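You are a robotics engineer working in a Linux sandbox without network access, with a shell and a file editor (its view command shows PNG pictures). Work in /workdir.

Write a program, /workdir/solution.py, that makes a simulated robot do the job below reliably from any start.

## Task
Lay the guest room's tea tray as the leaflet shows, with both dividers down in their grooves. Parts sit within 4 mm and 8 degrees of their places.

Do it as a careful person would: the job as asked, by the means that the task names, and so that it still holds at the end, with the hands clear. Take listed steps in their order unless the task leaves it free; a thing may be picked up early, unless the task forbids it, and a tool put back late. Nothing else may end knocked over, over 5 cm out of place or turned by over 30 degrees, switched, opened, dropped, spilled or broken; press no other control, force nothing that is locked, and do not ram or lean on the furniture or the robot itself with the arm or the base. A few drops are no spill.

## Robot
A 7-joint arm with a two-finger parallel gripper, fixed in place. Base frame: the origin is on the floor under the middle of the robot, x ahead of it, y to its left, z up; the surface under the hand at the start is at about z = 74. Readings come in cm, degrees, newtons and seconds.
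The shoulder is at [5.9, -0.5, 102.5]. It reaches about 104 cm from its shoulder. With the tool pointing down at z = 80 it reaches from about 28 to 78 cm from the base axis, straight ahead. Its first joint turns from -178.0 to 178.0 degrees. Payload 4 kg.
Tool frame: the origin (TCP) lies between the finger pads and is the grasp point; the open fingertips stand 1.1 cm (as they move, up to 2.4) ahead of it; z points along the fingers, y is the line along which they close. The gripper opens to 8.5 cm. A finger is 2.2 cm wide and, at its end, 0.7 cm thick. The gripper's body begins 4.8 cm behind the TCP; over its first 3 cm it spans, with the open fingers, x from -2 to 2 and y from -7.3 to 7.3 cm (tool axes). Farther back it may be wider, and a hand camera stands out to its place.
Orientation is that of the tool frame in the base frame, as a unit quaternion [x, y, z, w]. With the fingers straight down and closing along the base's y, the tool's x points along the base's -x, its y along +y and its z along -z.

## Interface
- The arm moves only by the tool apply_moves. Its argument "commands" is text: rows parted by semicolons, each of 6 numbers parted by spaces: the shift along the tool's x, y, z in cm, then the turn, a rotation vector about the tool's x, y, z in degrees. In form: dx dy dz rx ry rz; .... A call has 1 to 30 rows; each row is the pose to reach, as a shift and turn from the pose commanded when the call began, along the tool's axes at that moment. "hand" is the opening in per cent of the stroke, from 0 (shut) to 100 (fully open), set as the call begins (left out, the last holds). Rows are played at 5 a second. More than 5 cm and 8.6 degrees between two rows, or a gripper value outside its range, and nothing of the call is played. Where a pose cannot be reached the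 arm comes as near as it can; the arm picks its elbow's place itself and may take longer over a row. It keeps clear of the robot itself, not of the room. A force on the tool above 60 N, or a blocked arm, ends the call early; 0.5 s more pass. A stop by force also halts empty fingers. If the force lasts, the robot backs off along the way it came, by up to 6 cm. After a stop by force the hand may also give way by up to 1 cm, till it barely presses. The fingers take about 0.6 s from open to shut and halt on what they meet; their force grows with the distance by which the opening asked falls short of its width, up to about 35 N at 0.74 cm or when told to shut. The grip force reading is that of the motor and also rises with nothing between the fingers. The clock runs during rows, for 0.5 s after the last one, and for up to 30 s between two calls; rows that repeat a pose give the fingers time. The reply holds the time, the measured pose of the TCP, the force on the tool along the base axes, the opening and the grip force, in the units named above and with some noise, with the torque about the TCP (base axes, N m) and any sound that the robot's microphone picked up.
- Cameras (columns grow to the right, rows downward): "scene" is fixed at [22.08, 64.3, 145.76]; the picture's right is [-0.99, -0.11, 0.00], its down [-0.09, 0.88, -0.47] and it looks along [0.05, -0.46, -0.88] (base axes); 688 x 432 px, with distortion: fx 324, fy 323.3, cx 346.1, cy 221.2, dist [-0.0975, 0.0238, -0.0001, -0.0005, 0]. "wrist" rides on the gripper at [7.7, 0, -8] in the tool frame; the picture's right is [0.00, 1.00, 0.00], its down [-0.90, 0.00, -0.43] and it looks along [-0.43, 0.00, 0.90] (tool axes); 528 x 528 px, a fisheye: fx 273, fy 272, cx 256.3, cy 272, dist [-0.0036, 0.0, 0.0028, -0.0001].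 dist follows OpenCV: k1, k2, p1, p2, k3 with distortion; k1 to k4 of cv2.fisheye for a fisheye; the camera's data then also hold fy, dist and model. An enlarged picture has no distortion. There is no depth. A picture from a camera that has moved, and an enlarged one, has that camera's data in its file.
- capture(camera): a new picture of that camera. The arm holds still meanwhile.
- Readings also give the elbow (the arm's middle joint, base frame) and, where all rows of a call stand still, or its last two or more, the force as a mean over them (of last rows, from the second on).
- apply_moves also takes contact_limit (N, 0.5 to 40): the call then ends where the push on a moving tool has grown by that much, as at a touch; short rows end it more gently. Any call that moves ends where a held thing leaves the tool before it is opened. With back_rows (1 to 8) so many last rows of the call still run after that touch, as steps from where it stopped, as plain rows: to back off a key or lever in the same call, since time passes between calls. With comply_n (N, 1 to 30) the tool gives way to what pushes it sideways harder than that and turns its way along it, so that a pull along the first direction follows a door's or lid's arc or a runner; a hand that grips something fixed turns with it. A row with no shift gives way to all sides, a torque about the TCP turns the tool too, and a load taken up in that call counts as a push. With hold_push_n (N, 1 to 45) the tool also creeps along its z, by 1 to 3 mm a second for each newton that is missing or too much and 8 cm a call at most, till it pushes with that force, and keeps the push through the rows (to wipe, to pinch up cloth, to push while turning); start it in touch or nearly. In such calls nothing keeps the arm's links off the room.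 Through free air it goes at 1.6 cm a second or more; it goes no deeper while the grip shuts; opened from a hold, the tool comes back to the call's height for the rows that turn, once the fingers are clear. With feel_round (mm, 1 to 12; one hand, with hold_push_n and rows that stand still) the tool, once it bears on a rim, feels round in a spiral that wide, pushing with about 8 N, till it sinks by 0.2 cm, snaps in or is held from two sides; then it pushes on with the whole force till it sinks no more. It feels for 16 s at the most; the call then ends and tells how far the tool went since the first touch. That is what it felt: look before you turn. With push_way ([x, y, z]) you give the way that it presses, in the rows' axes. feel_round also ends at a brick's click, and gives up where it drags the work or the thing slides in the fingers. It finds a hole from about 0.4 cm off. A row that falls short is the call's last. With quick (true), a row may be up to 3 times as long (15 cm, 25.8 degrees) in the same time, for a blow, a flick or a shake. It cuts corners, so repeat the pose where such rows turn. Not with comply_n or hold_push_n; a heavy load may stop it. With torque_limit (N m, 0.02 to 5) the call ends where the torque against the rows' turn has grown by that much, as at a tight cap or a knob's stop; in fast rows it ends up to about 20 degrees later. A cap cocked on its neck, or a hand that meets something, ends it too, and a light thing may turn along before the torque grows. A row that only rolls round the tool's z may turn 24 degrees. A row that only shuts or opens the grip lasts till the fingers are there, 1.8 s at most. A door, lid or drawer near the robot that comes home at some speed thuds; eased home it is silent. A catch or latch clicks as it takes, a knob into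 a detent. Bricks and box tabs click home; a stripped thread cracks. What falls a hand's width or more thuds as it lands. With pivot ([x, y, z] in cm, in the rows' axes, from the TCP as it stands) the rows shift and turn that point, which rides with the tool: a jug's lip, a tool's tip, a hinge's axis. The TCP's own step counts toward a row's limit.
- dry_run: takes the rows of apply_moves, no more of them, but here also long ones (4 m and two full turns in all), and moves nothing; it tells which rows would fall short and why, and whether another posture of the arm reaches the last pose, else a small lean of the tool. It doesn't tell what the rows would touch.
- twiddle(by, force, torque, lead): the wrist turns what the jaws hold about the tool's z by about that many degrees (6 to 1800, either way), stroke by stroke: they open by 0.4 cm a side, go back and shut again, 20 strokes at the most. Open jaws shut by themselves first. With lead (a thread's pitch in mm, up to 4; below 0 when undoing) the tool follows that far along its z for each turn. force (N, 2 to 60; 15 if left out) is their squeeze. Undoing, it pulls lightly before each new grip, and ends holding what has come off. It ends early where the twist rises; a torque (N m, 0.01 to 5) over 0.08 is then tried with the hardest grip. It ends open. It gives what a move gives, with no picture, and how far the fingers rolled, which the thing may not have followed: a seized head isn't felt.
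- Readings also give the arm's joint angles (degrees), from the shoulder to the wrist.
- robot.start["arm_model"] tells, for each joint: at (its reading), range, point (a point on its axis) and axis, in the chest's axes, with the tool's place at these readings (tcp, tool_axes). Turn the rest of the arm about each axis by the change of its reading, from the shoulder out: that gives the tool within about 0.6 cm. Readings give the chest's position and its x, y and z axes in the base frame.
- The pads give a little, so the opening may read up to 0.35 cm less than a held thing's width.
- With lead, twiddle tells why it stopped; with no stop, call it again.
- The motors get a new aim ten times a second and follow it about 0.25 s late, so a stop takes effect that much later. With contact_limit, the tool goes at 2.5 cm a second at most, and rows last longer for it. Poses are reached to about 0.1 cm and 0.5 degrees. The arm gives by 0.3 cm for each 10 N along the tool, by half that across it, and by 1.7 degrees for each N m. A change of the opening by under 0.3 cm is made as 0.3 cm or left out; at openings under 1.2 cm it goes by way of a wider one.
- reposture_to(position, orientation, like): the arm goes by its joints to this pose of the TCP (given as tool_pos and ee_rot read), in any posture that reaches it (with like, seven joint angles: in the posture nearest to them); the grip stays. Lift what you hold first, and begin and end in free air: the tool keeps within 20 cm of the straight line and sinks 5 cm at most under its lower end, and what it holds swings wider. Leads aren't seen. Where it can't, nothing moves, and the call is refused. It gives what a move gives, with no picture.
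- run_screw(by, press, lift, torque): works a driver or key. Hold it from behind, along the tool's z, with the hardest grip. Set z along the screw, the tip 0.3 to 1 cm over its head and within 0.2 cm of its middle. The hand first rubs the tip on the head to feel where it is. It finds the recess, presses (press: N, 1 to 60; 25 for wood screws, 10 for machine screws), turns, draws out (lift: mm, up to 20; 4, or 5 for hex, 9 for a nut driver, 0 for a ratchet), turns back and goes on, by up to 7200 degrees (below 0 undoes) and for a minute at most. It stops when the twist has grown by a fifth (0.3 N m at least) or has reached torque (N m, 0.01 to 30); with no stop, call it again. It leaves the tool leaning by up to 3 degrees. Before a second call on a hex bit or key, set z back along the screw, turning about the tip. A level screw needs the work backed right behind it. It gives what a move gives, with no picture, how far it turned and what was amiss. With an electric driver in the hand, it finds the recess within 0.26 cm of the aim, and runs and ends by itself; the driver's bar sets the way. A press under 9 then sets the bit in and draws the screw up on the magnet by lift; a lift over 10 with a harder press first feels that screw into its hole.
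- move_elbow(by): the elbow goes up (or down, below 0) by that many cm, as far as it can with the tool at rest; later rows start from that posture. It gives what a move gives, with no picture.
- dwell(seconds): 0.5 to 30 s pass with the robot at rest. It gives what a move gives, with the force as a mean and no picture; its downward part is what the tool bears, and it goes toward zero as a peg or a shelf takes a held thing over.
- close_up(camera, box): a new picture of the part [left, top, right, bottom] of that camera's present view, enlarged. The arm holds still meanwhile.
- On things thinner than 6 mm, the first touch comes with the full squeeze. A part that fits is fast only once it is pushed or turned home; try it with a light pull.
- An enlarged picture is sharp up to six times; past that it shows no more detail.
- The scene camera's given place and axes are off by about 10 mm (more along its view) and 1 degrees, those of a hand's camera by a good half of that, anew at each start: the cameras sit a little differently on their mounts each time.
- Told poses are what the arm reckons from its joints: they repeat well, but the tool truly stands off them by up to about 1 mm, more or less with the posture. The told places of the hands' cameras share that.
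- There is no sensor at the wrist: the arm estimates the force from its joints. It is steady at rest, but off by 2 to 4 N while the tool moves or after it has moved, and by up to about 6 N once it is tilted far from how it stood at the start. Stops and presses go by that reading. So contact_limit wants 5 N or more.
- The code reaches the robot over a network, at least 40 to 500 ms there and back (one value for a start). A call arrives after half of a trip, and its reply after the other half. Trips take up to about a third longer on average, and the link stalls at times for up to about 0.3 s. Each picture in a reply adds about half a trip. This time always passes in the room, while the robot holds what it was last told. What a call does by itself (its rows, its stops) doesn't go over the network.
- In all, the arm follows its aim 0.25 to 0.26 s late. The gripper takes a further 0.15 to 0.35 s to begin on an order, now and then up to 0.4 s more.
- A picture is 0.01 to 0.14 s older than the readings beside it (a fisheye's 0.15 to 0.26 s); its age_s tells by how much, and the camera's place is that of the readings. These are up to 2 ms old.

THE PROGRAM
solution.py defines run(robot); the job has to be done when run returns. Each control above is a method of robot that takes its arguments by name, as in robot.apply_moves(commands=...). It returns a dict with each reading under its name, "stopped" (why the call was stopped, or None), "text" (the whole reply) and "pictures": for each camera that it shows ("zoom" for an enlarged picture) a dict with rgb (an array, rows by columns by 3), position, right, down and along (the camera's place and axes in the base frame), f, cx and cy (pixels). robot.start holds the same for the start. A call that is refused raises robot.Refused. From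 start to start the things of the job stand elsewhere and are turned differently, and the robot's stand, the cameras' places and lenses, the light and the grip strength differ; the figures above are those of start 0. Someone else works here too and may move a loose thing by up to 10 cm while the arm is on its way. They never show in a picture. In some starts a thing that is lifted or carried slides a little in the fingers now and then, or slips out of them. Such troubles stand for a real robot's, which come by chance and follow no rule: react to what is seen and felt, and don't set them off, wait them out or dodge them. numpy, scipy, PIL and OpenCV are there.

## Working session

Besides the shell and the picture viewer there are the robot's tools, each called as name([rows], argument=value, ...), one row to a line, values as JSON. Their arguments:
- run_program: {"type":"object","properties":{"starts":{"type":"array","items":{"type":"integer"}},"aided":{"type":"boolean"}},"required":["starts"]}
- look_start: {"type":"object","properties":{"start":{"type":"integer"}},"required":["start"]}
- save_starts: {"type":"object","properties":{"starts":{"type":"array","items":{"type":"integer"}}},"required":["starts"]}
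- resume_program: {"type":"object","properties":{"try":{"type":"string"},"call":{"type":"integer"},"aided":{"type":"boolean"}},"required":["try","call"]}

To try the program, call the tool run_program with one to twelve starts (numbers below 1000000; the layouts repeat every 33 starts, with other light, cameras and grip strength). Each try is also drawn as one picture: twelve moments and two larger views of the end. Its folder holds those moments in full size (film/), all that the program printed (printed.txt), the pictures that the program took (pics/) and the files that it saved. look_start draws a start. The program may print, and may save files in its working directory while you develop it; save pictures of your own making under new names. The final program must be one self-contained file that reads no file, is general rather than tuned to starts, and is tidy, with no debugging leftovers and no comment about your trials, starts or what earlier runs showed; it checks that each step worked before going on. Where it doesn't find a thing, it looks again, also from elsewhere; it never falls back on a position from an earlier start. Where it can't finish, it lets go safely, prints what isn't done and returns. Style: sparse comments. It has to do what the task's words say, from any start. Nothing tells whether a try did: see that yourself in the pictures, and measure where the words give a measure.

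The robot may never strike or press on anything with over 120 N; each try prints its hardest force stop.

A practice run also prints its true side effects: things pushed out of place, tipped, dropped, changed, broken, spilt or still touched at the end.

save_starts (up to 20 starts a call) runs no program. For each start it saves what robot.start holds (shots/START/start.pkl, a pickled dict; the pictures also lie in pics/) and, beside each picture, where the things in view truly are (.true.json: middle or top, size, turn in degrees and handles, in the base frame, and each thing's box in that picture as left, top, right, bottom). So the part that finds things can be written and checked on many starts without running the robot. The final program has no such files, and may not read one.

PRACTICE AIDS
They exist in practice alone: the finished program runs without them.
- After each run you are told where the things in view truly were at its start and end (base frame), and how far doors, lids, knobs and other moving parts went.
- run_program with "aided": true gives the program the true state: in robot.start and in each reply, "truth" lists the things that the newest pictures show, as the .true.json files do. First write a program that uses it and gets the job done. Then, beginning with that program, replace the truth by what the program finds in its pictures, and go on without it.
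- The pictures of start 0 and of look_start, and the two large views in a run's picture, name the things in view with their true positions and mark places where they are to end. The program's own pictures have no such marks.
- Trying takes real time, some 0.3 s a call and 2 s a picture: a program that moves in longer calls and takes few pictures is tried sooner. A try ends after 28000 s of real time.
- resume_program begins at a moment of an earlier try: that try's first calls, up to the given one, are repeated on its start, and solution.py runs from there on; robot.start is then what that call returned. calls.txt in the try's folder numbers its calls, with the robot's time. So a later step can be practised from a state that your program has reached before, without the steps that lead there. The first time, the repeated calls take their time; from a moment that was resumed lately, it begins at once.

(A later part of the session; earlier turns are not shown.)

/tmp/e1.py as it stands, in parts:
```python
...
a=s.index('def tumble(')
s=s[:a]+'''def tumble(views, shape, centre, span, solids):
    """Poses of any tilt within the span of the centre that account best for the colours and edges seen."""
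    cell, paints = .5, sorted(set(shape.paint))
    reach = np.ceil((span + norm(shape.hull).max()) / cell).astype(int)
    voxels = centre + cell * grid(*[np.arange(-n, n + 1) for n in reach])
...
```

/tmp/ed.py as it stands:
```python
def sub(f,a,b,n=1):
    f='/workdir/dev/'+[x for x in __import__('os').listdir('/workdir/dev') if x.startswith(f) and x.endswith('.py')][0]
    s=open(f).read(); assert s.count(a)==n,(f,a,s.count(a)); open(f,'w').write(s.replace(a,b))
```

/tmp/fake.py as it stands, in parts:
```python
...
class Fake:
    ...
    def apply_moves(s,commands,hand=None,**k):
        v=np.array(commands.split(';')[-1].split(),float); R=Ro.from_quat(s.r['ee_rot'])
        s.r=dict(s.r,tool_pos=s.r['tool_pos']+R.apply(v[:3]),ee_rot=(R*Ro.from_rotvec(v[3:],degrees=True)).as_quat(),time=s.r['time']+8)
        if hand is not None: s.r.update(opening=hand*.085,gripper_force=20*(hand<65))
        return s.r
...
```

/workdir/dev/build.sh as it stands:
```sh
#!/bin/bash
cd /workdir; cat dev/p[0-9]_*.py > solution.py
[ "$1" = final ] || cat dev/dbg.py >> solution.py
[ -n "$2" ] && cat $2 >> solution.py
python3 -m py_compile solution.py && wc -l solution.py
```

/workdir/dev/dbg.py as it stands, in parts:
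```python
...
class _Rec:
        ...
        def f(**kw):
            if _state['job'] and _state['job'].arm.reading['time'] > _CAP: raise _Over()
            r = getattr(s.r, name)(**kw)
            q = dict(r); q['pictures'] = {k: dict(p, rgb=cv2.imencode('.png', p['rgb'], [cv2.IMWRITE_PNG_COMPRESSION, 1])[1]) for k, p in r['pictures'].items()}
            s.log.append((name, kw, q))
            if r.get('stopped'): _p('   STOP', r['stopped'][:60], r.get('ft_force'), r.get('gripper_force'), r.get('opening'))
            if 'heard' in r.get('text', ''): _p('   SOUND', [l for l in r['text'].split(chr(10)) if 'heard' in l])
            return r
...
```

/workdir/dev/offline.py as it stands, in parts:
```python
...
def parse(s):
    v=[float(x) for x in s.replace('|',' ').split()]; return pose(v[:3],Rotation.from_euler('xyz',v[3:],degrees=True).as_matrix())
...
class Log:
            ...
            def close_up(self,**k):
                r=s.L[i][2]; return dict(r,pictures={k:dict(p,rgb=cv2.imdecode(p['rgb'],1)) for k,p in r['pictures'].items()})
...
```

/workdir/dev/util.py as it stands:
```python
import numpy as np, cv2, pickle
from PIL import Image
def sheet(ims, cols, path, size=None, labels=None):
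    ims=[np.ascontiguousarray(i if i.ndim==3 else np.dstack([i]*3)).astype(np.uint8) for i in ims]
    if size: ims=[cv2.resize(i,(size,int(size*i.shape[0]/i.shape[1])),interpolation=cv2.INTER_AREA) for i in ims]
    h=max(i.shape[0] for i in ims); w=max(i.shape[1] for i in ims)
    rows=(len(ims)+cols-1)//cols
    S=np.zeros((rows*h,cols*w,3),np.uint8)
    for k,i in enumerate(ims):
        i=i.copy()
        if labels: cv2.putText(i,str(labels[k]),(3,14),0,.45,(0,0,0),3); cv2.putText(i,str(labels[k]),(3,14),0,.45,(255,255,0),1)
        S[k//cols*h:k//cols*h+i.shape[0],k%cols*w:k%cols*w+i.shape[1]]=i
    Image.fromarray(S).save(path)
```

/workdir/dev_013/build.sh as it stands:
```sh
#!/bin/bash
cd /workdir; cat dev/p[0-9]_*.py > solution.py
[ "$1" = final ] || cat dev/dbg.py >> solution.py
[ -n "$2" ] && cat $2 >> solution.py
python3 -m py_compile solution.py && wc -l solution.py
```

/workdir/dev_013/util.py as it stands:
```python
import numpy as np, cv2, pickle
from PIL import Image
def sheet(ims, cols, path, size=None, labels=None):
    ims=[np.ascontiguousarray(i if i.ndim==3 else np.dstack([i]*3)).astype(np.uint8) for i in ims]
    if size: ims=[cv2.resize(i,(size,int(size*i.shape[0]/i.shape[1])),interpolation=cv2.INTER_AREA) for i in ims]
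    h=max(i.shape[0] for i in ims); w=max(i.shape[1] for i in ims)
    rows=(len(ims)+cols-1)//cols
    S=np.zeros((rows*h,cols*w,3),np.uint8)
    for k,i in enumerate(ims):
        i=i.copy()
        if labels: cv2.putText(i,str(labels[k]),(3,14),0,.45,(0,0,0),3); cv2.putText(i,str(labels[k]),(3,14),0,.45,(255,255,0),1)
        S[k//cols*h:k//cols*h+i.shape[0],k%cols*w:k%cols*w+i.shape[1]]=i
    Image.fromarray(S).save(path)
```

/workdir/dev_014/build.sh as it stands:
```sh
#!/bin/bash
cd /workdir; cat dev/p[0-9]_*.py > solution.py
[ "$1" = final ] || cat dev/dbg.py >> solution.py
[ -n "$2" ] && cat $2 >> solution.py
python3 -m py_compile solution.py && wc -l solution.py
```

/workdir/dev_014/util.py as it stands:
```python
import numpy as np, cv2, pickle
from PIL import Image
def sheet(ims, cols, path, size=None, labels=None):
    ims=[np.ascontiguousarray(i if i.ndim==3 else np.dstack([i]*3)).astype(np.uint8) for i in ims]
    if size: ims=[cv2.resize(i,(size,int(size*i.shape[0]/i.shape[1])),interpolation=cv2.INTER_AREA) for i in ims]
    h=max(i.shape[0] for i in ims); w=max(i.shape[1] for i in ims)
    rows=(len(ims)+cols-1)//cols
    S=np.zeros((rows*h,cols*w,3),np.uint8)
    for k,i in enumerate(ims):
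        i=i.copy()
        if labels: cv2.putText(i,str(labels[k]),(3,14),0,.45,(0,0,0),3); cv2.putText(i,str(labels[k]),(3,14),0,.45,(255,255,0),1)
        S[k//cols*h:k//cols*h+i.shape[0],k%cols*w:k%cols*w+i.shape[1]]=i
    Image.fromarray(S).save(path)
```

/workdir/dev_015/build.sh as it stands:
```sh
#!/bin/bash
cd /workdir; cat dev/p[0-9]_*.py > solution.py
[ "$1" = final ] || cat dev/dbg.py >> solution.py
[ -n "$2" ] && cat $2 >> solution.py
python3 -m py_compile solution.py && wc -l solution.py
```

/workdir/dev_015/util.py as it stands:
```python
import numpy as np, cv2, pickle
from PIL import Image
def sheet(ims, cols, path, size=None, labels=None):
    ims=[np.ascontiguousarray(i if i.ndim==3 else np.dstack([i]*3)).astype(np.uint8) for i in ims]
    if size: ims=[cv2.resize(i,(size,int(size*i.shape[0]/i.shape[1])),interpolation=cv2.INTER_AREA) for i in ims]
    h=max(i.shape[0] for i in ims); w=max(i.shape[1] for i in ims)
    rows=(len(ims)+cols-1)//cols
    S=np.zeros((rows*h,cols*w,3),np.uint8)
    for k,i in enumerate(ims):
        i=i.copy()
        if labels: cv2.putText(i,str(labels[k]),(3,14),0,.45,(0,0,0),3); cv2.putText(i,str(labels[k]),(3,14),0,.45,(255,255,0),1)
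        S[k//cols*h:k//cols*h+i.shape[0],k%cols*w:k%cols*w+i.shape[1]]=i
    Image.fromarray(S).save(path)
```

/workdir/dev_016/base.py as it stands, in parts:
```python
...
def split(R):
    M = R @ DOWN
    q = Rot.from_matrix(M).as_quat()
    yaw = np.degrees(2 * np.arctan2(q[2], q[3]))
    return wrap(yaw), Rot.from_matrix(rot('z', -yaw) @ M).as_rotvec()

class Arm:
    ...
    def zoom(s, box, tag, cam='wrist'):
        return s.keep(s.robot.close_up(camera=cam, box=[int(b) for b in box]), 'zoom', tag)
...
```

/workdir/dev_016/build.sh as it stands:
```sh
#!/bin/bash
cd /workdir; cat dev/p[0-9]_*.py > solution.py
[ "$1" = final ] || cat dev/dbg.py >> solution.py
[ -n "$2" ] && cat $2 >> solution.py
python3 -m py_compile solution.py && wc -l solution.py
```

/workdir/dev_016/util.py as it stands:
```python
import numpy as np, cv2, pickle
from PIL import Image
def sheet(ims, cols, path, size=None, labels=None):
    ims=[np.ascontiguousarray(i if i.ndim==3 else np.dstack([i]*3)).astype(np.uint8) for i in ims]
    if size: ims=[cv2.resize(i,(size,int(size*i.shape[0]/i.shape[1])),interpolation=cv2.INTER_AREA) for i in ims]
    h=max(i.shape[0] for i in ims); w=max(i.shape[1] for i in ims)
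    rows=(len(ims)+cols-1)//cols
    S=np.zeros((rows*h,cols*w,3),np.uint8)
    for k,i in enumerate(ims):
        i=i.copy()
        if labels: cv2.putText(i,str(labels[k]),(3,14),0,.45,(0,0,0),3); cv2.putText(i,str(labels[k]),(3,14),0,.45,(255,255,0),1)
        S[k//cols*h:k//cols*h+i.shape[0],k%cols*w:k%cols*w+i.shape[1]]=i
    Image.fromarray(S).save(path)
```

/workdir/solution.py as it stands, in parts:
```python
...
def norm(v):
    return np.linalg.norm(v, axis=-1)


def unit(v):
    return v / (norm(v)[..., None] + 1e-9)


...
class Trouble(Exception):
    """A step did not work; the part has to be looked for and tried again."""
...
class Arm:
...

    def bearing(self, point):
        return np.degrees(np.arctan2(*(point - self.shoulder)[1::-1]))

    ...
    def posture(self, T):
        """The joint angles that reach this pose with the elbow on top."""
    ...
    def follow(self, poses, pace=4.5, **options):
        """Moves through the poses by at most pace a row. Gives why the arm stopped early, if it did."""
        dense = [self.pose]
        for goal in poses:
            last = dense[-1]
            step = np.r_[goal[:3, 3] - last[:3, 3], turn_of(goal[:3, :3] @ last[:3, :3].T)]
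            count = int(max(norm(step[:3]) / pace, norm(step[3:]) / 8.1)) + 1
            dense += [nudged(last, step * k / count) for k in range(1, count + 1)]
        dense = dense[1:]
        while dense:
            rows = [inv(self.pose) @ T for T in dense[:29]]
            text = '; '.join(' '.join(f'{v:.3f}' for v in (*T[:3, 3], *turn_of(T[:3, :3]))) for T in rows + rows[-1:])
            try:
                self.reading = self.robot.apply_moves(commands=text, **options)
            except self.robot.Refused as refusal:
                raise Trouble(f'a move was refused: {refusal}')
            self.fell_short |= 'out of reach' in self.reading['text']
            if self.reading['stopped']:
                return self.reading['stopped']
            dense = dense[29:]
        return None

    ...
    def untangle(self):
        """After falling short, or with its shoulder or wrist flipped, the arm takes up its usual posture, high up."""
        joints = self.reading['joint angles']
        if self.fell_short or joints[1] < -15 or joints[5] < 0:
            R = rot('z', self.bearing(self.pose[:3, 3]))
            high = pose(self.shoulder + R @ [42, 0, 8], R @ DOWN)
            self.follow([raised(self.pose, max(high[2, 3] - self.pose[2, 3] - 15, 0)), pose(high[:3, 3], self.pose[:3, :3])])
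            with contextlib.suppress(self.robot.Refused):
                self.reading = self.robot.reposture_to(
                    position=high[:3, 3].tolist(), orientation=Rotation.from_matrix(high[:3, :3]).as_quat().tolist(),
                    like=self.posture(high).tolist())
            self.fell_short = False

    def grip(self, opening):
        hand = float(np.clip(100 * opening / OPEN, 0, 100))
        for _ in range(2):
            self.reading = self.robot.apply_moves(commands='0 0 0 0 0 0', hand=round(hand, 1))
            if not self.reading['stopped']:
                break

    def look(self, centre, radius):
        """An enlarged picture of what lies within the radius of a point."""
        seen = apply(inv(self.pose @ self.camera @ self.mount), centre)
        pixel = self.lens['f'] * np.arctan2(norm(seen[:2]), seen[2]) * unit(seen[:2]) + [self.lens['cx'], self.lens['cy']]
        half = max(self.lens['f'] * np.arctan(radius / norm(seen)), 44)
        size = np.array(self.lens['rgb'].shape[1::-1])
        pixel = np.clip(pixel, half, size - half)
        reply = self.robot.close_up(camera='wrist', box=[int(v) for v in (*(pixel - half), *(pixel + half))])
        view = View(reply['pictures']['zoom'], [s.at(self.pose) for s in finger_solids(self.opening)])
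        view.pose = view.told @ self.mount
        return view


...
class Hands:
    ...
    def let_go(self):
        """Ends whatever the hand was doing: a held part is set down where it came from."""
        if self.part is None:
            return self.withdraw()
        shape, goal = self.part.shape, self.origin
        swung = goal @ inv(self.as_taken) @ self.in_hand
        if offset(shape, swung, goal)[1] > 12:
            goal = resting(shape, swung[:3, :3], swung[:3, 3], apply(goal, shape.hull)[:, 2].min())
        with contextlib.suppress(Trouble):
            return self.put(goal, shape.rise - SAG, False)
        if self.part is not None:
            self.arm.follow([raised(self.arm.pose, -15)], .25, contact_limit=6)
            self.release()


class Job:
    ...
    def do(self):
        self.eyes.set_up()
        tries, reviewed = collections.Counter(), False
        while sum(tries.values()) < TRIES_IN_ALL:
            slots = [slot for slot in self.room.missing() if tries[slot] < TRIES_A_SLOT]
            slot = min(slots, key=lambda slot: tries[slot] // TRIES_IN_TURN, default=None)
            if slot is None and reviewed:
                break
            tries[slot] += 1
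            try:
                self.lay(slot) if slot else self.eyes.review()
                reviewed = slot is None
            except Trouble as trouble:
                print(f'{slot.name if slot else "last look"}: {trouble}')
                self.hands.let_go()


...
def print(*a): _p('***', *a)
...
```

```bash
cd /workdir; cp -r dev dev_020 && rm -rf dev_020/cases dev_020/old; ls runs | grep ^020; ls runs/020_start66; ls runs/020_start88 runs/020_start106 2>&1 | head -20; grep -n -B8 -A14 'not caught' runs/020_start66/trace.txt | cut -c1-220; echo; grep -n -B6 -A24 'slipped' runs/020_start69/trace.txt | cut -c1-220; df -h /workdir | tail -1
```

```text
020_start106
020_start110
020_start112
020_start113
020_start117
020_start66
020_start67
020_start69
020_start70
020_start88
calls.txt
film
film.png
log.pkl
pics
printed.txt
solution.py
trace.txt
runs/020_start106:
pics
printed.txt
solution.py

runs/020_start88:
pics
printed.txt
solution.py
58-138   309  refit milk pot [23.10 -14.03 1.26 | 0.0 0.0 45.1] 0.87/78
59-141   316  picked open 3.8 force 18.6 inhand [0.05 -0.03 -0.02 | -0.2 0.1 -0.3]
60-143   320  inhand [0.06 -0.01 0.00 | -0.3 -1.1 -0.3] 0.85 F 18.7 0.1s
61-144   322  lined [0.02 0.03 -0.02 | 0.1 0.0 -0.0] tray [-0.02 -0.01 0.06 | -0.0 0.0 -0.0] 0.72/98
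62-146   327  lowered -0.10 [0.01 0.00 0.20 | 0.1 0.0 0.0] [-1.1, -0.1, -0.3]
63-152   337  INSPECT right milk pot OK [-0.02 -0.06 -0.00 | -0.0 0.0 60.0] 0.95/126 tray [-0.02 -0.00 0.00 | 0.0 -0.0 -0.1] 0.79/188
64-154   342  plan biscuit carton cost 1/0 w 3.0 gap 0.90 lean 0 0 twist -19 -6 to [-2.40 -5.00 1.90 | 0.0 0.0 90.0] 0.1s
65-157   348  refit biscuit carton [-34.33 6.94 0.91 | 0.0 -0.0 105.3] 0.91/100
66:162   358 *** left biscuit carton: the biscuit carton was not caught
67-169   374  search biscuit carton [-32.18 -1.37 0.91 | 0.0 -0.0 104.0] 0.94 0.71 0.7s
68-171   378  plan biscuit carton cost 1/0 w 3.0 gap 0.90 lean 0 0 twist -23 -6 to [-2.40 -5.00 1.90 | 0.0 0.0 90.0] 0.0s
69-174   385  refit biscuit carton [-32.18 -1.38 0.91 | 0.0 -0.0 104.2] 0.91/100
70-177   391  picked open 2.96 force 6.0 inhand [-0.01 0.00 -0.07 | 0.2 0.1 0.1]
71-179   397  inhand [-0.04 0.01 -0.17 | -0.3 1.7 -0.1] 0.85 F 5.9 0.1s
72-180   399  lined [-0.03 0.04 -0.03 | -0.2 0.1 -0.1] tray [-0.01 0.01 0.10 | 0.0 -0.1 0.0] 0.86/111
73-182   404  lowered -0.08 [0.03 0.07 0.12 | 0.2 0.1 0.4] [-0.2, 0.7, 0.6]
74-188   414  INSPECT left biscuit carton OK [0.14 0.03 -0.00 | 0.0 0.0 0.7] 0.89/194 tray [0.02 0.01 0.01 | -0.0 -0.0 -0.0] 0.82/315
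75-190   418  plan biscuit carton cost 25/0 w 3.0 gap 0.90 lean 0 0 twist 89 0 to [2.40 -5.00 1.90 | 0.0 0.0 90.0] 0.2s
76-193   423  refit biscuit carton [31.95 -11.46 0.91 | 0.0 -0.0 139.4] 0.91/99
77-196   430  picked open 2.92 force 6.5 inhand [-0.05 0.00 -0.02 | -0.0 -0.2 -0.1]
78-198   435  inhand [-0.08 -0.03 -0.12 | 0.1 1.3 0.4] 0.87 F 6.7 0.1s
79-199   437  lined [0.01 0.02 0.02 | 0.1 -0.1 -0.0] tray [0.01 -0.00 0.11 | -0.0 -0.0 -0.1] 0.77/94
80-201   443  lowered -0.05 [-0.06 0.00 0.20 | 0.1 -0.1 -0.0] [-1.2, 1.3, 0.1]

84-205   459  lowered -0.08 [-0.03 -0.01 -0.08 | 0.2 -0.2 0.2] [0.5, 0.0, 0.7]
85-211   470  INSPECT left cup OK [-0.03 -0.05 -0.00 | -0.0 0.0 -0.4] 0.76/84 tray [0.04 -0.01 0.00 | -0.0 0.0 0.1] 0.77/227
86-213   476  plan cup cost 7/0 w 5.7 gap 0.90 lean 0 0 twist 98 -81 to [9.80 -4.80 4.30 | 0.0 0.0 0.0] 0.1s
87-216   482  refit cup [34.99 5.10 3.20 | -0.0 0.0 158.4] 0.85/204
88-219   490  picked open 5.6 force 17.3 inhand [0.06 0.00 -0.07 | 0.1 0.1 -0.2]
89-220   490    STOP stopped in row 15: the held thing left the tool; the command [-0.4, 1.2, 2.5] 0.4 5.4
90:221   495 *** right cup: the cup slipped out
91-228   514  search cup [21.71 3.72 2.84 | -86.9 22.9 45.4] 0.87 0.95 12.3s
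92-235   547  plan none 0.1s
93-235   547  plan cup cost 150/45 w 5.7 gap 0.90 lean 29 60 twist 46 119 to [29.01 -7.48 3.21 | -0.0 0.0 90.0] 2.3s
94-238   559  refit cup [21.69 3.73 2.80 | -88.0 22.8 45.0] 0.68/204
95-241   568  picked open 5.75 force 17.8 inhand [-0.01 -0.02 -0.03 | 0.2 -0.1 0.0]
96-243   573  inhand [0.02 -0.04 -0.01 | 0.2 -0.1 0.0] 0.91 F 18.1 0.1s
97-244   576  lined [-0.06 0.01 0.07 | -0.1 -0.0 -0.0] tray [-0.02 -0.00 0.00 | 0.0 0.0 -0.2] 0.82/266
98-246   580  lowered 0.00 [0.05 0.01 0.00 | -0.0 -0.1 0.1] [-0.1, 5.3, -1.2]
99-250   588  plan cup cost 4/0 w 5.7 gap 0.90 lean 0 0 twist 31 -81 to [9.80 -4.80 4.30 | 0.0 0.0 0.0] 0.0s
100-253   594  refit cup [29.04 -7.46 3.20 | -0.0 0.0 90.3] 0.79/210
101-256   602  picked open 5.56 force 17.7 inhand [0.01 0.00 -0.02 | 0.1 0.1 -0.1]
102-258   607  inhand [0.00 -0.02 0.06 | 0.1 0.1 -0.1] 0.75 F 18.0 0.9s
103-259   610  lined [-0.00 0.03 0.01 | 0.0 0.3 -0.1] tray [0.00 -0.03 0.08 | 0.0 -0.0 0.0] 0.81/98
104-261   615  lowered 0.02 [-0.03 0.04 0.02 | 0.2 -0.1 -0.1] [-2.4, 1.2, -0.5]
105-267   627  INSPECT right cup OK [-0.06 0.05 0.00 | 0.0 -0.0 0.0] 0.80/99 tray [0.01 -0.02 0.00 | -0.0 -0.0 -0.0] 0.85/242
106-273   640 review tray [-0.00 -0.01 0.00 | 0.0 -0.0 -0.0] 0.82/1087
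107-273   640 *** The tray is laid.
/dev/vda        252G  7.3G   74G   9% /
```

View /workdir/runs/020_start69/film.png

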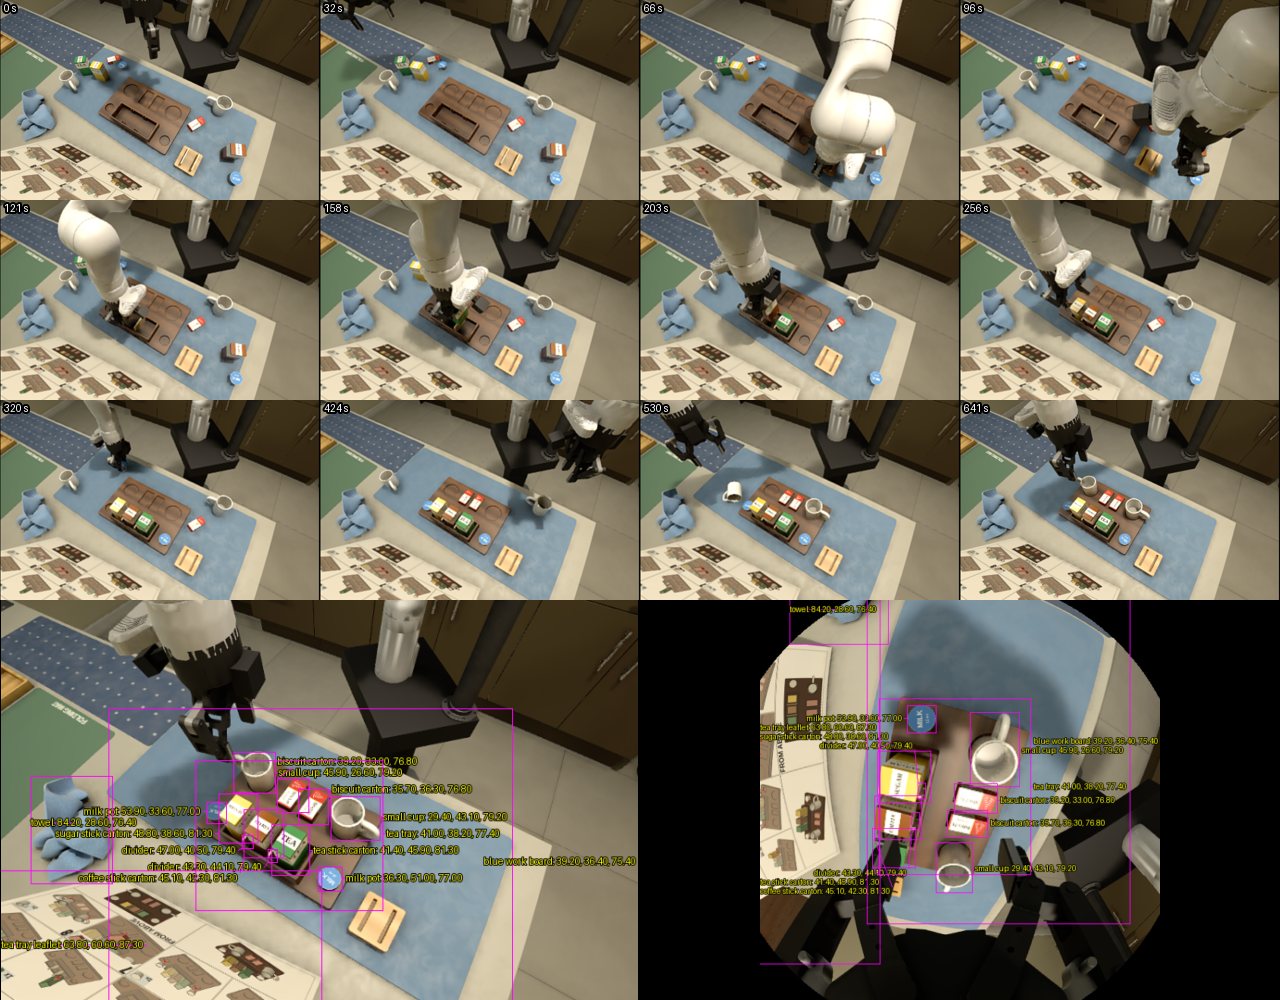

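```bash
cd /workdir; for s in 88 106; do echo == $s; ls -la runs/020_start$s; cat runs/020_start$s/printed.txt; ls runs/020_start$s/pics | wc -l; ls -la runs/020_start$s/pics | tail -4; done; ls -la --time-style=full-iso runs/020_start*/printed.txt runs/020_start*/solution.py; free -m
```

```text
== 88
total 120
drwxr-xr-x   4 agent agent  4096 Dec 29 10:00 .
drwxr-xr-x 123 agent agent  4096 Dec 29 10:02 ..
drwxr-xr-x   2 agent agent 12288 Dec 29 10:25 .link
drwxr-xr-x   2 agent agent  4096 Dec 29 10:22 pics
-rw-r--r--   1 agent agent     0 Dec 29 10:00 printed.txt
-rw-r--r--   1 agent agent 96005 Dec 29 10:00 solution.py
130
-rw-r--r-- 1 agent agent    198 Jan  1  1970 240_zoom.json
-rw-r--r-- 1 agent agent 410148 Jan  1  1970 240_zoom.png
-rw-r--r-- 1 agent agent    199 Jan  1  1970 245_zoom.json
-rw-r--r-- 1 agent agent 417116 Jan  1  1970 245_zoom.png
== 106
total 120
drwxr-xr-x   4 agent agent  4096 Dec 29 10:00 .
drwxr-xr-x 123 agent agent  4096 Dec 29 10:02 ..
drwxr-xr-x   2 agent agent 12288 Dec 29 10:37 .link
drwxr-xr-x   2 agent agent  4096 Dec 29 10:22 pics
-rw-r--r--   1 agent agent     0 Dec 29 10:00 printed.txt
-rw-r--r--   1 agent agent 96005 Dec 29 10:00 solution.py
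112
-rw-r--r-- 1 agent agent    199 Jan  1  1970 211_zoom.json
-rw-r--r-- 1 agent agent 414029 Jan  1  1970 211_zoom.png
-rw-r--r-- 1 agent agent    198 Jan  1  1970 216_zoom.json
-rw-r--r-- 1 agent agent 415140 Jan  1  1970 216_zoom.png
-rw-r--r-- 1 agent agent     0 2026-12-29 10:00:56.421062606 +0000 runs/020_start106/printed.txt
-rw-r--r-- 1 agent agent 96005 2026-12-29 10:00:55.836202025 +0000 runs/020_start106/solution.py
-rw-r--r-- 1 agent agent    32 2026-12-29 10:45:57.785609437 +0000 runs/020_start110/printed.txt
-rw-r--r-- 1 agent agent 96005 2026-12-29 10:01:39.887394866 +0000 runs/020_start110/solution.py
-rw-r--r-- 1 agent agent    32 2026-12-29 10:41:24.800976619 +0000 runs/020_start112/printed.txt
-rw-r--r-- 1 agent agent 96005 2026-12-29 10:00:56.098458576 +0000 runs/020_start112/solution.py
-rw-r--r-- 1 agent agent    32 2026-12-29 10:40:37.172102367 +0000 runs/020_start113/printed.txt
-rw-r--r-- 1 agent agent 96005 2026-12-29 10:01:34.571169124 +0000 runs/020_start113/solution.py
-rw-r--r-- 1 agent agent    94 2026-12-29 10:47:07.709318972 +0000 runs/020_start117/printed.txt
-rw-r--r-- 1 agent agent 96005 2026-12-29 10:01:39.891378392 +0000 runs/020_start117/solution.py
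-rw-r--r-- 1 agent agent   101 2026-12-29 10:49:34.315177281 +0000 runs/020_start66/printed.txt
-rw-r--r-- 1 agent agent 96005 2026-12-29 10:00:56.804630778 +0000 runs/020_start66/solution.py
-rw-r--r-- 1 agent agent    83 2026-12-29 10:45:21.013688893 +0000 runs/020_start67/printed.txt
-rw-r--r-- 1 agent agent 96005 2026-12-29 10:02:13.451987601 +0000 runs/020_start67/solution.py
-rw-r--r-- 1 agent agent    77 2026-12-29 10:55:43.787286056 +0000 runs/020_start69/printed.txt
-rw-r--r-- 1 agent agent 96005 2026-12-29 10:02:21.091354715 +0000 runs/020_start69/solution.py
-rw-r--r-- 1 agent agent    32 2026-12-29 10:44:24.394336284 +0000 runs/020_start70/printed.txt
-rw-r--r-- 1 agent agent 96005 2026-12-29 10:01:39.890349651 +0000 runs/020_start70/solution.py
-rw-r--r-- 1 agent agent     0 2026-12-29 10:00:56.450124990 +0000 runs/020_start88/printed.txt
-rw-r--r-- 1 agent agent 96005 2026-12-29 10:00:55.835955954 +0000 runs/020_start88/solution.py
               total        used        free      shared  buff/cache   available
Mem:            3984         388        3324          13         500        3596
Swap:              0           0           0
```

```bash
cd /workdir; python3 - <<'E'
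import cv2,glob,numpy as np
rows=[]
for s in (88,106):
    fs=sorted(glob.glob(f'runs/020_start{s}/pics/*.png'))[-5:]
    ims=[cv2.putText(cv2.resize(cv2.imread(f),(380,380)),f'{s} '+f.split('/')[-1][:3],(5,20),0,.7,(0,255,255),2) for f in fs]
    rows.append(np.hstack(ims))
cv2.imwrite('/tmp/a.png',np.vstack(rows))
E
```

```text
(no output)
```

View /tmp/a.png

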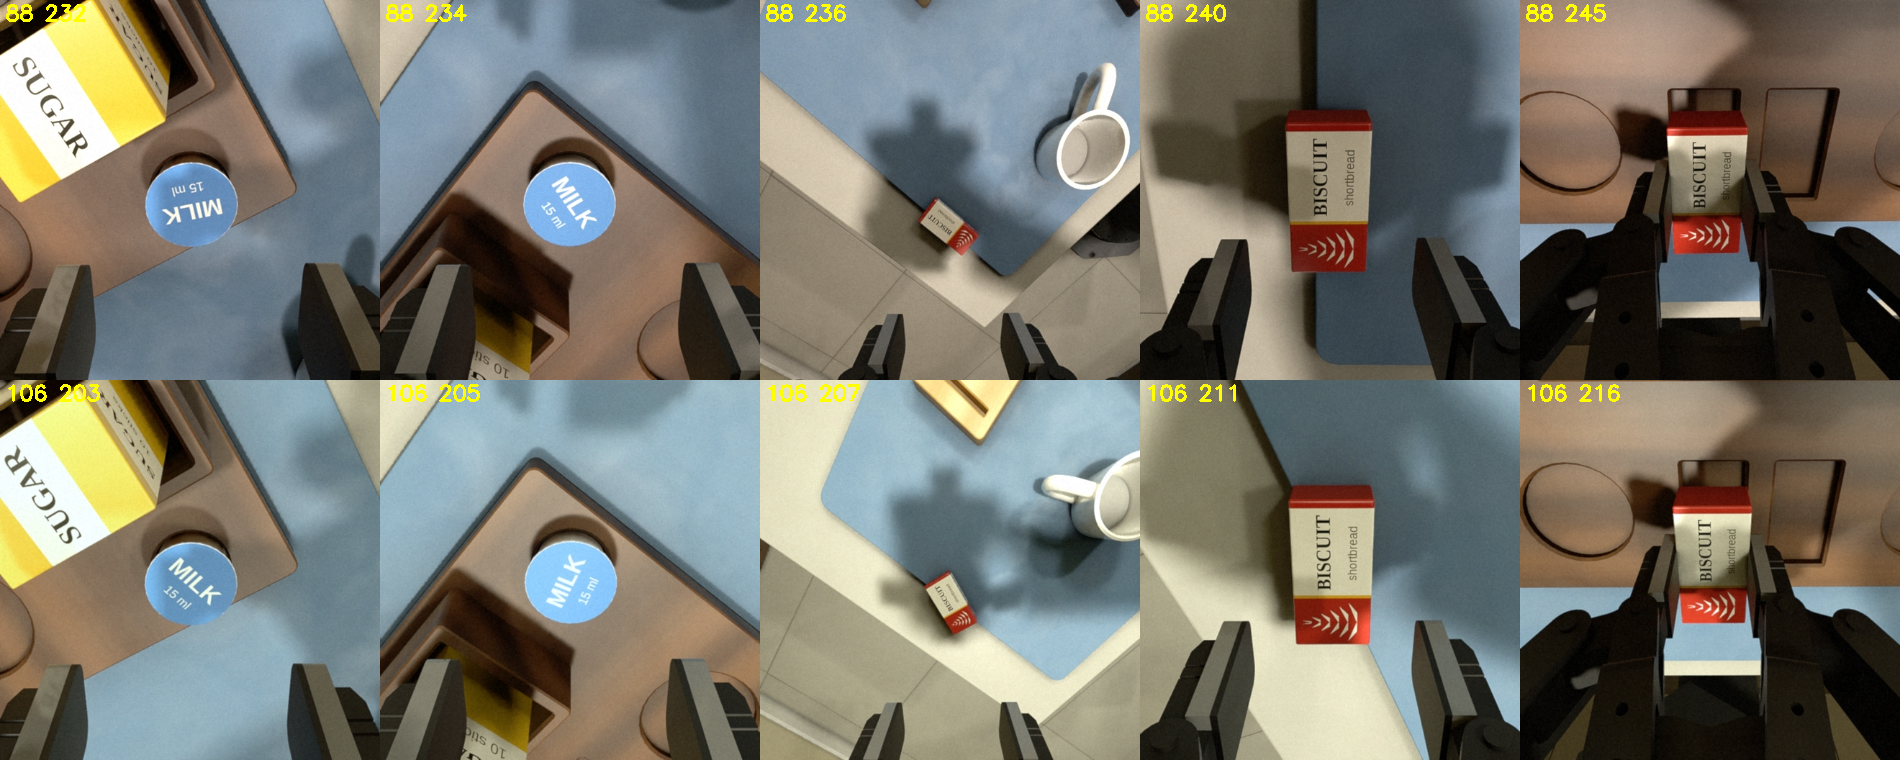

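run_program(starts=[88,106])

```text
start 88: the program ran to its end; ended at 521 s after 259 calls; force stops 0; side effects: none; picture: runs/021_start88/film.png
truly, at the start (base frame, cm): divider middle [32.7, 64.2, 78.0], turned -45.0 degrees; small cup middle [18.6, 49.7, 78.1], turned -12.0 degrees; milk pot middle [29.3, 55.6, 76.2], turned -62.0 degrees; biscuit carton middle [10.6, 62.2, 75.8], turned 46.0 degrees; divider middle [35.2, 61.7, 78.0], turned -45.0 degrees; small cup middle [68.4, 29.7, 78.1], turned 100.0 degrees; milk pot middle [70.6, 18.5, 76.2], turned -167.0 degrees; biscuit carton middle [53.2, 10.3, 75.8], turned -125.0 degrees; tea stick carton middle [62.5, 19.9, 79.3], turned 5.0 degrees; coffee stick carton middle [29.1, 70.5, 79.3], turned 132.0 degrees; sugar stick carton middle [50.9, 18.0, 79.3], turned -74.0 degrees; blue work board middle [42.8, 40.0, 75.4], turned -45.0 degrees; tea tray middle [44.5, 41.7, 77.4], turned -45.0 degrees
truly, at the end (base frame, cm): divider middle [50.5, 44.1, 79.4], turned -45.0 degrees; small cup middle [33.0, 46.6, 79.2], turned 136.0 degrees; milk pot middle [39.9, 54.5, 77.0], turned -66.0 degrees; biscuit carton middle [39.4, 39.9, 76.8], turned 45.0 degrees; divider middle [46.8, 47.8, 79.4], turned -45.0 degrees; small cup middle [49.3, 30.2, 79.2], turned -45.0 degrees; milk pot middle [57.3, 37.0, 77.0], turned -153.0 degrees; biscuit carton middle [42.7, 36.5, 76.8], turned -134.0 degrees; tea stick carton middle [45.0, 49.5, 81.3], turned -45.0 degrees; coffee stick carton middle [48.7, 45.9, 81.3], turned 135.0 degrees; sugar stick carton middle [52.3, 42.1, 81.3], turned -45.0 degrees; tea tray middle [44.5, 41.7, 77.4], turned -45.0 degrees; blue work board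 middle [42.8, 40.0, 75.4], turned -45.0 degrees; tea tray leaflet middle [61.0, 69.4, 87.3], turned -54.0 degrees; towel middle [87.7, 32.1, 76.4], its own corners [[92.1, 42.3, 74.3], [97.0, 32.1, 74.3], [89.3, 19.8, 76.9], [81.5, 40.1, 74.5]], 24% lying open
234   472  INSPECT right cup BAD [-0.42 0.03 -0.00 | 0.0 -0.0 -0.0] 0.83/56 tray [-0.01 -0.01 0.00 | -0.0 -0.0 -0.1] 0.86/224
259   521 *** The tray is laid.

start 106: the program ran to its end; ended at 541 s after 258 calls; force stops 0; side effects: none; picture: runs/021_start106/film.png
truly, at the start (base frame, cm): divider middle [32.7, 64.2, 78.0], turned -45.0 degrees; small cup middle [23.3, 53.8, 78.1], turned 69.0 degrees; milk pot middle [21.1, 63.6, 76.2], turned -49.0 degrees; biscuit carton middle [15.4, 67.3, 75.8], turned 22.0 degrees; divider middle [35.2, 61.7, 78.0], turned -45.0 degrees; small cup middle [73.0, 29.2, 78.1], turned 118.0 degrees; milk pot middle [49.9, 17.3, 76.2], turned -45.0 degrees; biscuit carton middle [59.4, 13.2, 75.8], turned -85.0 degrees; tea stick carton middle [63.0, 18.3, 79.3], turned 47.0 degrees; coffee stick carton middle [30.1, 75.7, 79.3], turned 139.0 degrees; sugar stick carton middle [64.1, 26.2, 79.3], turned 166.0 degrees; blue work board middle [42.8, 40.0, 75.4], turned -45.0 degrees; tea tray middle [44.5, 41.7, 77.4], turned -45.0 degrees
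truly, at the end (base frame, cm): divider middle [50.5, 43.9, 79.4], turned -45.0 degrees; small cup middle [32.9, 46.5, 79.2], turned 135.0 degrees; milk pot middle [39.9, 54.6, 77.0], turned -72.0 degrees; biscuit carton middle [39.4, 40.0, 76.8], turned 44.0 degrees; divider middle [46.7, 47.6, 79.4], turned -45.0 degrees; small cup middle [49.3, 30.1, 79.2], turned -45.0 degrees; milk pot middle [57.4, 37.1, 77.0], turned -29.0 degrees; biscuit carton middle [42.7, 36.6, 76.8], turned -135.0 degrees; tea stick carton middle [44.9, 49.5, 81.3], turned 135.0 degrees; coffee stick carton middle [48.7, 45.9, 81.3], turned 135.0 degrees; sugar stick carton middle [52.3, 42.1, 81.3], turned 135.0 degrees; tea tray middle [44.5, 41.7, 77.4], turned -45.0 degrees; blue work board middle [42.8, 40.0, 75.4], turned -45.0 degrees; tea tray leaflet middle [64.5, 64.7, 87.3], turned -39.0 degrees; towel middle [87.7, 32.1, 76.4], its own corners [[92.1, 42.3, 74.3], [97.0, 32.1, 74.3], [89.3, 19.8, 76.9], [81.5, 40.1, 74.5]], 24% lying open
258   540 *** The tray is laid.
```

```bash
cd /workdir; tail -22 runs/021_start88/trace.txt | cut -c1-200; for s in 88 106; do ls runs/020_start$s/pics | grep png | cut -c1-3 | tr '\n' ' '; echo; ls runs/021_start$s/pics | grep png | cut -c1-3 | tr '\n' ' '; echo; done; cat /tmp/lp.py
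```

```text
202   406  inhand [-0.02 0.02 -0.05 | -0.1 2.9 -0.4] 0.79 F 18.0 1.0s
203   408  lined [0.06 0.04 0.05 | 0.1 0.2 0.2] tray [0.02 0.00 0.06 | 0.1 -0.0 -0.0] 0.82/93
205   413  lowered 0.03 [0.00 -0.05 0.03 | 0.1 0.1 0.2] [0.3, -1.4, 0.3]
211   422  INSPECT left cup OK [-0.06 -0.09 0.00 | -0.0 -0.0 0.6] 0.82/78 tray [-0.01 0.01 0.01 | -0.0 0.0 0.1] 0.83/246
213   428  plan cup cost 6/0 w 5.7 gap 0.90 lean 0 0 twist 76 -82 to [9.80 -4.80 4.30 | 0.0 0.0 0.0] 0.1s
216   436  refit cup [26.93 7.29 3.21 | -0.0 0.0 144.9] 0.88/211
219   442  picked open 5.6 force 17.3 inhand [0.03 0.00 -0.01 | 0.0 0.2 0.3]
221   448  inhand [0.63 -0.09 -0.85 | -2.7 -29.3 -0.6] 0.43 F 18.1 0.9s
223   451  inhand [1.80 -0.21 -1.65 | -4.8 -42.4 0.8] 0.70 F 17.7 0.9s
225   454  inhand [1.90 -0.25 -1.67 | -4.8 -42.3 0.7] 0.66 F 17.7 1.0s
226   456  lined [-0.06 -0.04 -0.00 | 0.3 -0.1 -0.4] tray [-0.03 0.01 -0.01 | 0.0 -0.0 -0.1] 0.71/143
228   460  lowered 0.21 [0.10 0.02 0.21 | -0.2 0.0 0.2] [2.0, 0.8, 2.0]
234   472  INSPECT right cup BAD [-0.42 0.03 -0.00 | 0.0 -0.0 -0.0] 0.83/56 tray [-0.01 -0.01 0.00 | -0.0 -0.0 -0.1] 0.86/224
236   475  plan cup cost 0/0 w 5.7 gap 0.90 lean 0 0 twist -82 -82 to [9.80 -4.80 4.30 | 0.0 0.0 0.0] 0.0s
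239   484  refit cup [9.38 -4.76 4.31 | 0.1 -0.1 -0.2] 0.78/207
242   491  picked open 5.6 force 18.3 inhand [0.05 0.00 -0.04 | 0.1 0.0 -0.1]
244   493  inhand [0.04 0.04 -0.01 | 0.1 0.0 -0.1] 0.71 F 18.2 1.0s
245   495  lined [0.04 0.01 0.00 | 0.2 -0.0 -0.1] tray [-0.04 0.07 0.05 | 0.1 0.0 -0.1] 0.79/87
247   500  lowered -0.02 [-0.07 0.01 -0.02 | -0.2 0.0 0.2] [1.8, 0.0, -2.1]
253   510  INSPECT right cup OK [-0.14 0.05 0.00 | 0.0 0.0 0.0] 0.79/96 tray [-0.02 0.02 0.00 | -0.0 -0.0 -0.1] 0.89/221
259   521 review tray [-0.02 0.01 0.01 | -0.0 -0.0 0.0] 0.85/1087
259   521 *** The tray is laid.
000 000 001 003 006 008 011 013 016 019 021 024 027 031 037 047 049 052 056 062 071 074 076 080 086 094 097 099 103 109 117 119 122 125 134 136 139 141 144 153 155 158 160 163 169 177 179 181 185 188 190 192 195 198 203 211 213 215 219 224 232 234 236 240 245 
000 000 001 003 006 008 011 013 016 019 021 024 027 031 037 047 049 052 056 062 071 074 076 080 086 094 097 099 103 109 117 119 122 125 131 139 141 143 147 152 160 162 165 168 174 181 183 186 189 195 202 205 207 210 216 223 226 228 231 237 239 246 248 251 254 259 262 264 271 273 276 279 284 292 294 296 298 300 
000 000 001 003 006 008 011 013 016 019 021 024 027 029 032 035 038 045 053 056 058 062 068 076 079 081 085 091 099 101 104 107 115 123 126 132 140 142 145 148 154 161 164 166 169 175 182 184 187 190 195 203 205 207 211 216 
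000 000 001 003 006 008 011 013 016 019 021 024 027 031 037 047 049 052 056 062 071 074 076 080 086 088 096 099 101 105 112 120 124 129 137 140 142 146 151 159 161 164 167 173 180 182 185 188 194 201 203 206 209 215 217 224 226 229 232 237 245 247 249 252 258 265 267 270 274 280 283 290 292 294 296 299 
import sys,pickle,cv2; sys.path.insert(0,'/workdir/dev')
from util import *
run,a,b=sys.argv[1],int(sys.argv[2]),int(sys.argv[3]); size=int(sys.argv[4]) if len(sys.argv)>4 else 380
L=pickle.load(open(f'/workdir/runs/{run}/log.pkl','rb'))
K=[k for k in range(a,min(b+1,len(L))) if L[k][0]=='close_up'][:24]
sheet([cv2.imdecode(L[k][2]['pictures']['zoom']['rgb'],1) for k in K],1920//size,'/tmp/a.png',size,[str(k) for k in K])
```

```bash
cd /workdir; cat /tmp/ed.py; python3 - <<'E'
import sys; sys.path.insert(0,'/tmp')
from ed import sub
sub('p4',"""    def bearing(self, point):""","""    def call(self, control, **arguments):
        try:
            return getattr(self.robot, control)(**arguments)
        except self.robot.Refused as refusal:
            raise Trouble(f'{control} was refused: {refusal}') from refusal

    def bearing(self, point):""")
sub('p4',"""            try:
                self.reading = self.robot.apply_moves(commands=text, **options)
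            except self.robot.Refused as refusal:
                raise Trouble(f'a move was refused: {refusal}')
""","""            self.reading = self.call('apply_moves', commands=text, **options)
""")
sub('p4',"""            with contextlib.suppress(self.robot.Refused):
                self.reading = self.robot.reposture_to(
                    position=high[:3, 3].tolist(), orientation=Rotation.from_matrix(high[:3, :3]).as_quat().tolist(),
                    like=self.posture(high).tolist())
""","""            with contextlib.suppress(Trouble):
                self.reading = self.call('reposture_to', position=high[:3, 3].tolist(),
                                         orientation=Rotation.from_matrix(high[:3, :3]).as_quat().tolist(),
                                         like=self.posture(high).tolist())
""")
sub('p4',"self.reading = self.robot.apply_moves(commands='0 0 0 0 0 0', hand=round(hand, 1))","self.reading = self.call('apply_moves', commands='0 0 0 0 0 0', hand=round(hand, 1))")
sub('p4',"""        pixel = self.lens['f'] * np.arctan2(norm(seen[:2]), seen[2]) * unit(seen[:2]) + [self.lens['cx'], self.lens['cy']]
        half = max(self.lens['f'] * np.arctan(radius / norm(seen)), 44)
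        size = np.array(self.lens['rgb'].shape[1::-1])
        pixel = np.clip(pixel, half, size - half)
        reply = self.robot.close_up(camera='wrist', box=[int(v) for v in (*(pixel - half), *(pixel + half))])
""","""        lens, size = self.lens, np.array(self.lens['rgb'].shape[1::-1])
        pixel = lens['f'] * np.arctan2(norm(seen[:2]), seen[2]) * unit(seen[:2]) + [lens['cx'], lens['cy']]
        half = np.clip(lens['f'] * np.arctan(radius / norm(seen)), 44, size.min() / 2)
        pixel = np.clip(pixel, half, size - half)
        reply = self.call('close_up', camera='wrist', box=[int(v) for v in (*(pixel - half), *(pixel + half))])
""")
sub('p7',"""    except Trouble as trouble:
        print(trouble)
""","""    except Exception as error:
        print(f'Stopped: {error}')
        with contextlib.suppress(Trouble):
            job.hands.let_go()
""")
E
bash dev/build.sh final; awk 'length>120{print FILENAME": "FNR": "length": "$0}' dev/p[0-9]_*.py
python3 -m pyflakes solution.py 2>&1 | head; python3 - <<'E'
import ast,re,collections
src=open('/workdir/solution.py').read(); t=ast.parse(src)
defs=[n.name for n in ast.walk(t) if isinstance(n,(ast.FunctionDef,ast.ClassDef))]
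stores=[n.id for n in ast.walk(t) if isinstance(n,ast.Name) and isinstance(n.ctx,ast.Store)]+[n.attr for n in ast.walk(t) if isinstance(n,ast.Attribute) and isinstance(n.ctx,ast.Store)]
loads=collections.Counter([n.id for n in ast.walk(t) if isinstance(n,ast.Name) and isinstance(n.ctx,ast.Load)]+[n.attr for n in ast.walk(t) if isinstance(n,ast.Attribute) and isinstance(n.ctx,ast.Load)])
print('unused', sorted({d for d in defs+stores if not loads[d]}))
for f in ast.walk(t):
    if isinstance(f,ast.FunctionDef):
        l={n.id for n in ast.walk(f) if isinstance(n,ast.Name) and isinstance(n.ctx,ast.Load)}
        s={n.id for n in ast.walk(f) if isinstance(n,ast.Name) and isinstance(n.ctx,ast.Store)}|{a.arg for a in f.args.args}
        u=s-l-{'_','self'}
        if u: print(f.name,u)
E
```

```text
def sub(f,a,b,n=1):
    f='/workdir/dev/'+[x for x in __import__('os').listdir('/workdir/dev') if x.startswith(f) and x.endswith('.py')][0]
    s=open(f).read(); assert s.count(a)==n,(f,a,s.count(a)); open(f,'w').write(s.replace(a,b))
1869 solution.py
dev/p2_shapes.py: 179: 123:                 rows.append(line(corner + .4 * out - .1 * ALONG, corner + .4 * out + .1 * ALONG, NONE, NONE, NONE, .07, 0))
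dev/p2_shapes.py: 189: 122:              for width, z, bite, cost in ((3.8, 1.1, 1.7, 0), (3.8, 1.1, 1.2, 8), (3.8, 1.1, .6, 20), (3.1, -.5, .5, 50))]
dev/p2_shapes.py: 260: 121:         self.edges = np.vstack([frame(2 * UP, (6.85, 7.3), 0)] + [frame((x, 0, 5.6), (.4, 5.6), 0) for x in (-1.8, 1.8)])
dev/p2_shapes.py: 283: 121:             self.solids += [Solid((0, 5.8 + 3.2 * side, 2.5), (16.5, .6, 5)), Solid((7.95 * side, 5.8, 2.5), (.6, 7, 5))]
dev/p3_vision.py: 388: 124:                         + [view.likeness(small, colour, .6) * (.3 + .7 * view.news) - .35 for colour in paints], np.float32)
dev/p4_arm.py: 153: 125:             self.follow([raised(self.pose, max(high[2, 3] - self.pose[2, 3] - 15, 0)), pose(high[:3, 3], self.pose[:3, :3])])
dev/p5_room.py: 191: 128:             fits = [fit_pose(views, LEAFLET, T, (), (4, 3, 2, 1.5, 1, .6, .4), (6, 6, .01, .01, .01, 10)) for T in room.leaflet]
dev/p5_room.py: 227: 126:             views = [self.view(ground, side, max(21, centre[2] - TOP + 9), 17, -1) for side in (1.3 * first, 0, -1.3 * first)]
dev/p5_room.py: 269: 131:         if score < .9 or colours < .25 or clearance(middle, room.part_solids()) < .3 or clearance(middle, room.floors()[4:]) < .05:
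dev/p5_room.py: 314: 124:         exact = [(resting(shape, turn(np.degrees(np.cross(R @ level[2], UP))) @ R, point, floor), (1, 1, .01, .01, .01, 10))
dev/p5_room.py: 317: 121:             exact += [(seat @ pose(R=A), (.05, .05, .02, .2, .2, .3)) for seat in room.seats(shape) for A in shape.alike]
dev/p5_room.py: 431: 125:                 if tray is None or edge_support(views, part.shape, T, hiding)[0] < .45 or not part.slot.holds(inv(tray) @ T):
dev/p6_plan.py: 70: 124:         return 40 * max(1.2 - room, 0) + 100 * max(.2 - above, 0) + .2 * max(twist - 100, 0) + 120 * failures + 2 * glancing
dev/p6_plan.py: 131: 123:             upright = [resting(part.shape, rot('z', a) @ part.shape.rests[0][0], T[:3, 3], TOP) for a in range(0, 360, 60)]
dev/p6_plan.py: 145: 124:             return apply(T, points) if load is None else np.vstack([apply(T, points), apply(T, load) - (SAG - margin) * UP])
dev/p6_plan.py: 149: 125:             lifts = (lift for lift in np.arange(0, 20, .4) if clearance(moving(arm.eased(raised(T, lift))), around) > margin)
python3.13: No module named pyflakes
unused ['_', '__init__', 'run']
outline {'eye'}
```

```bash
cd /workdir; python3 - <<'E'
import cv2,glob,numpy as np
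ims=[]
for d in sorted(glob.glob('runs/019_*')+glob.glob('runs/020_*')):
    f=sorted(glob.glob(d+'/pics/*zoom.png'))[6]
    ims.append(cv2.putText(cv2.resize(cv2.imread(f),(384,384),interpolation=cv2.INTER_AREA),d[5:],(5,20),0,.7,(0,255,255),2))
ims+= [ims[0]*0]*(-len(ims)%5)
cv2.imwrite('/tmp/a.png',np.vstack([np.hstack(ims[i:i+5]) for i in range(0,len(ims),5)]))
E
```

```text
(no output)
```

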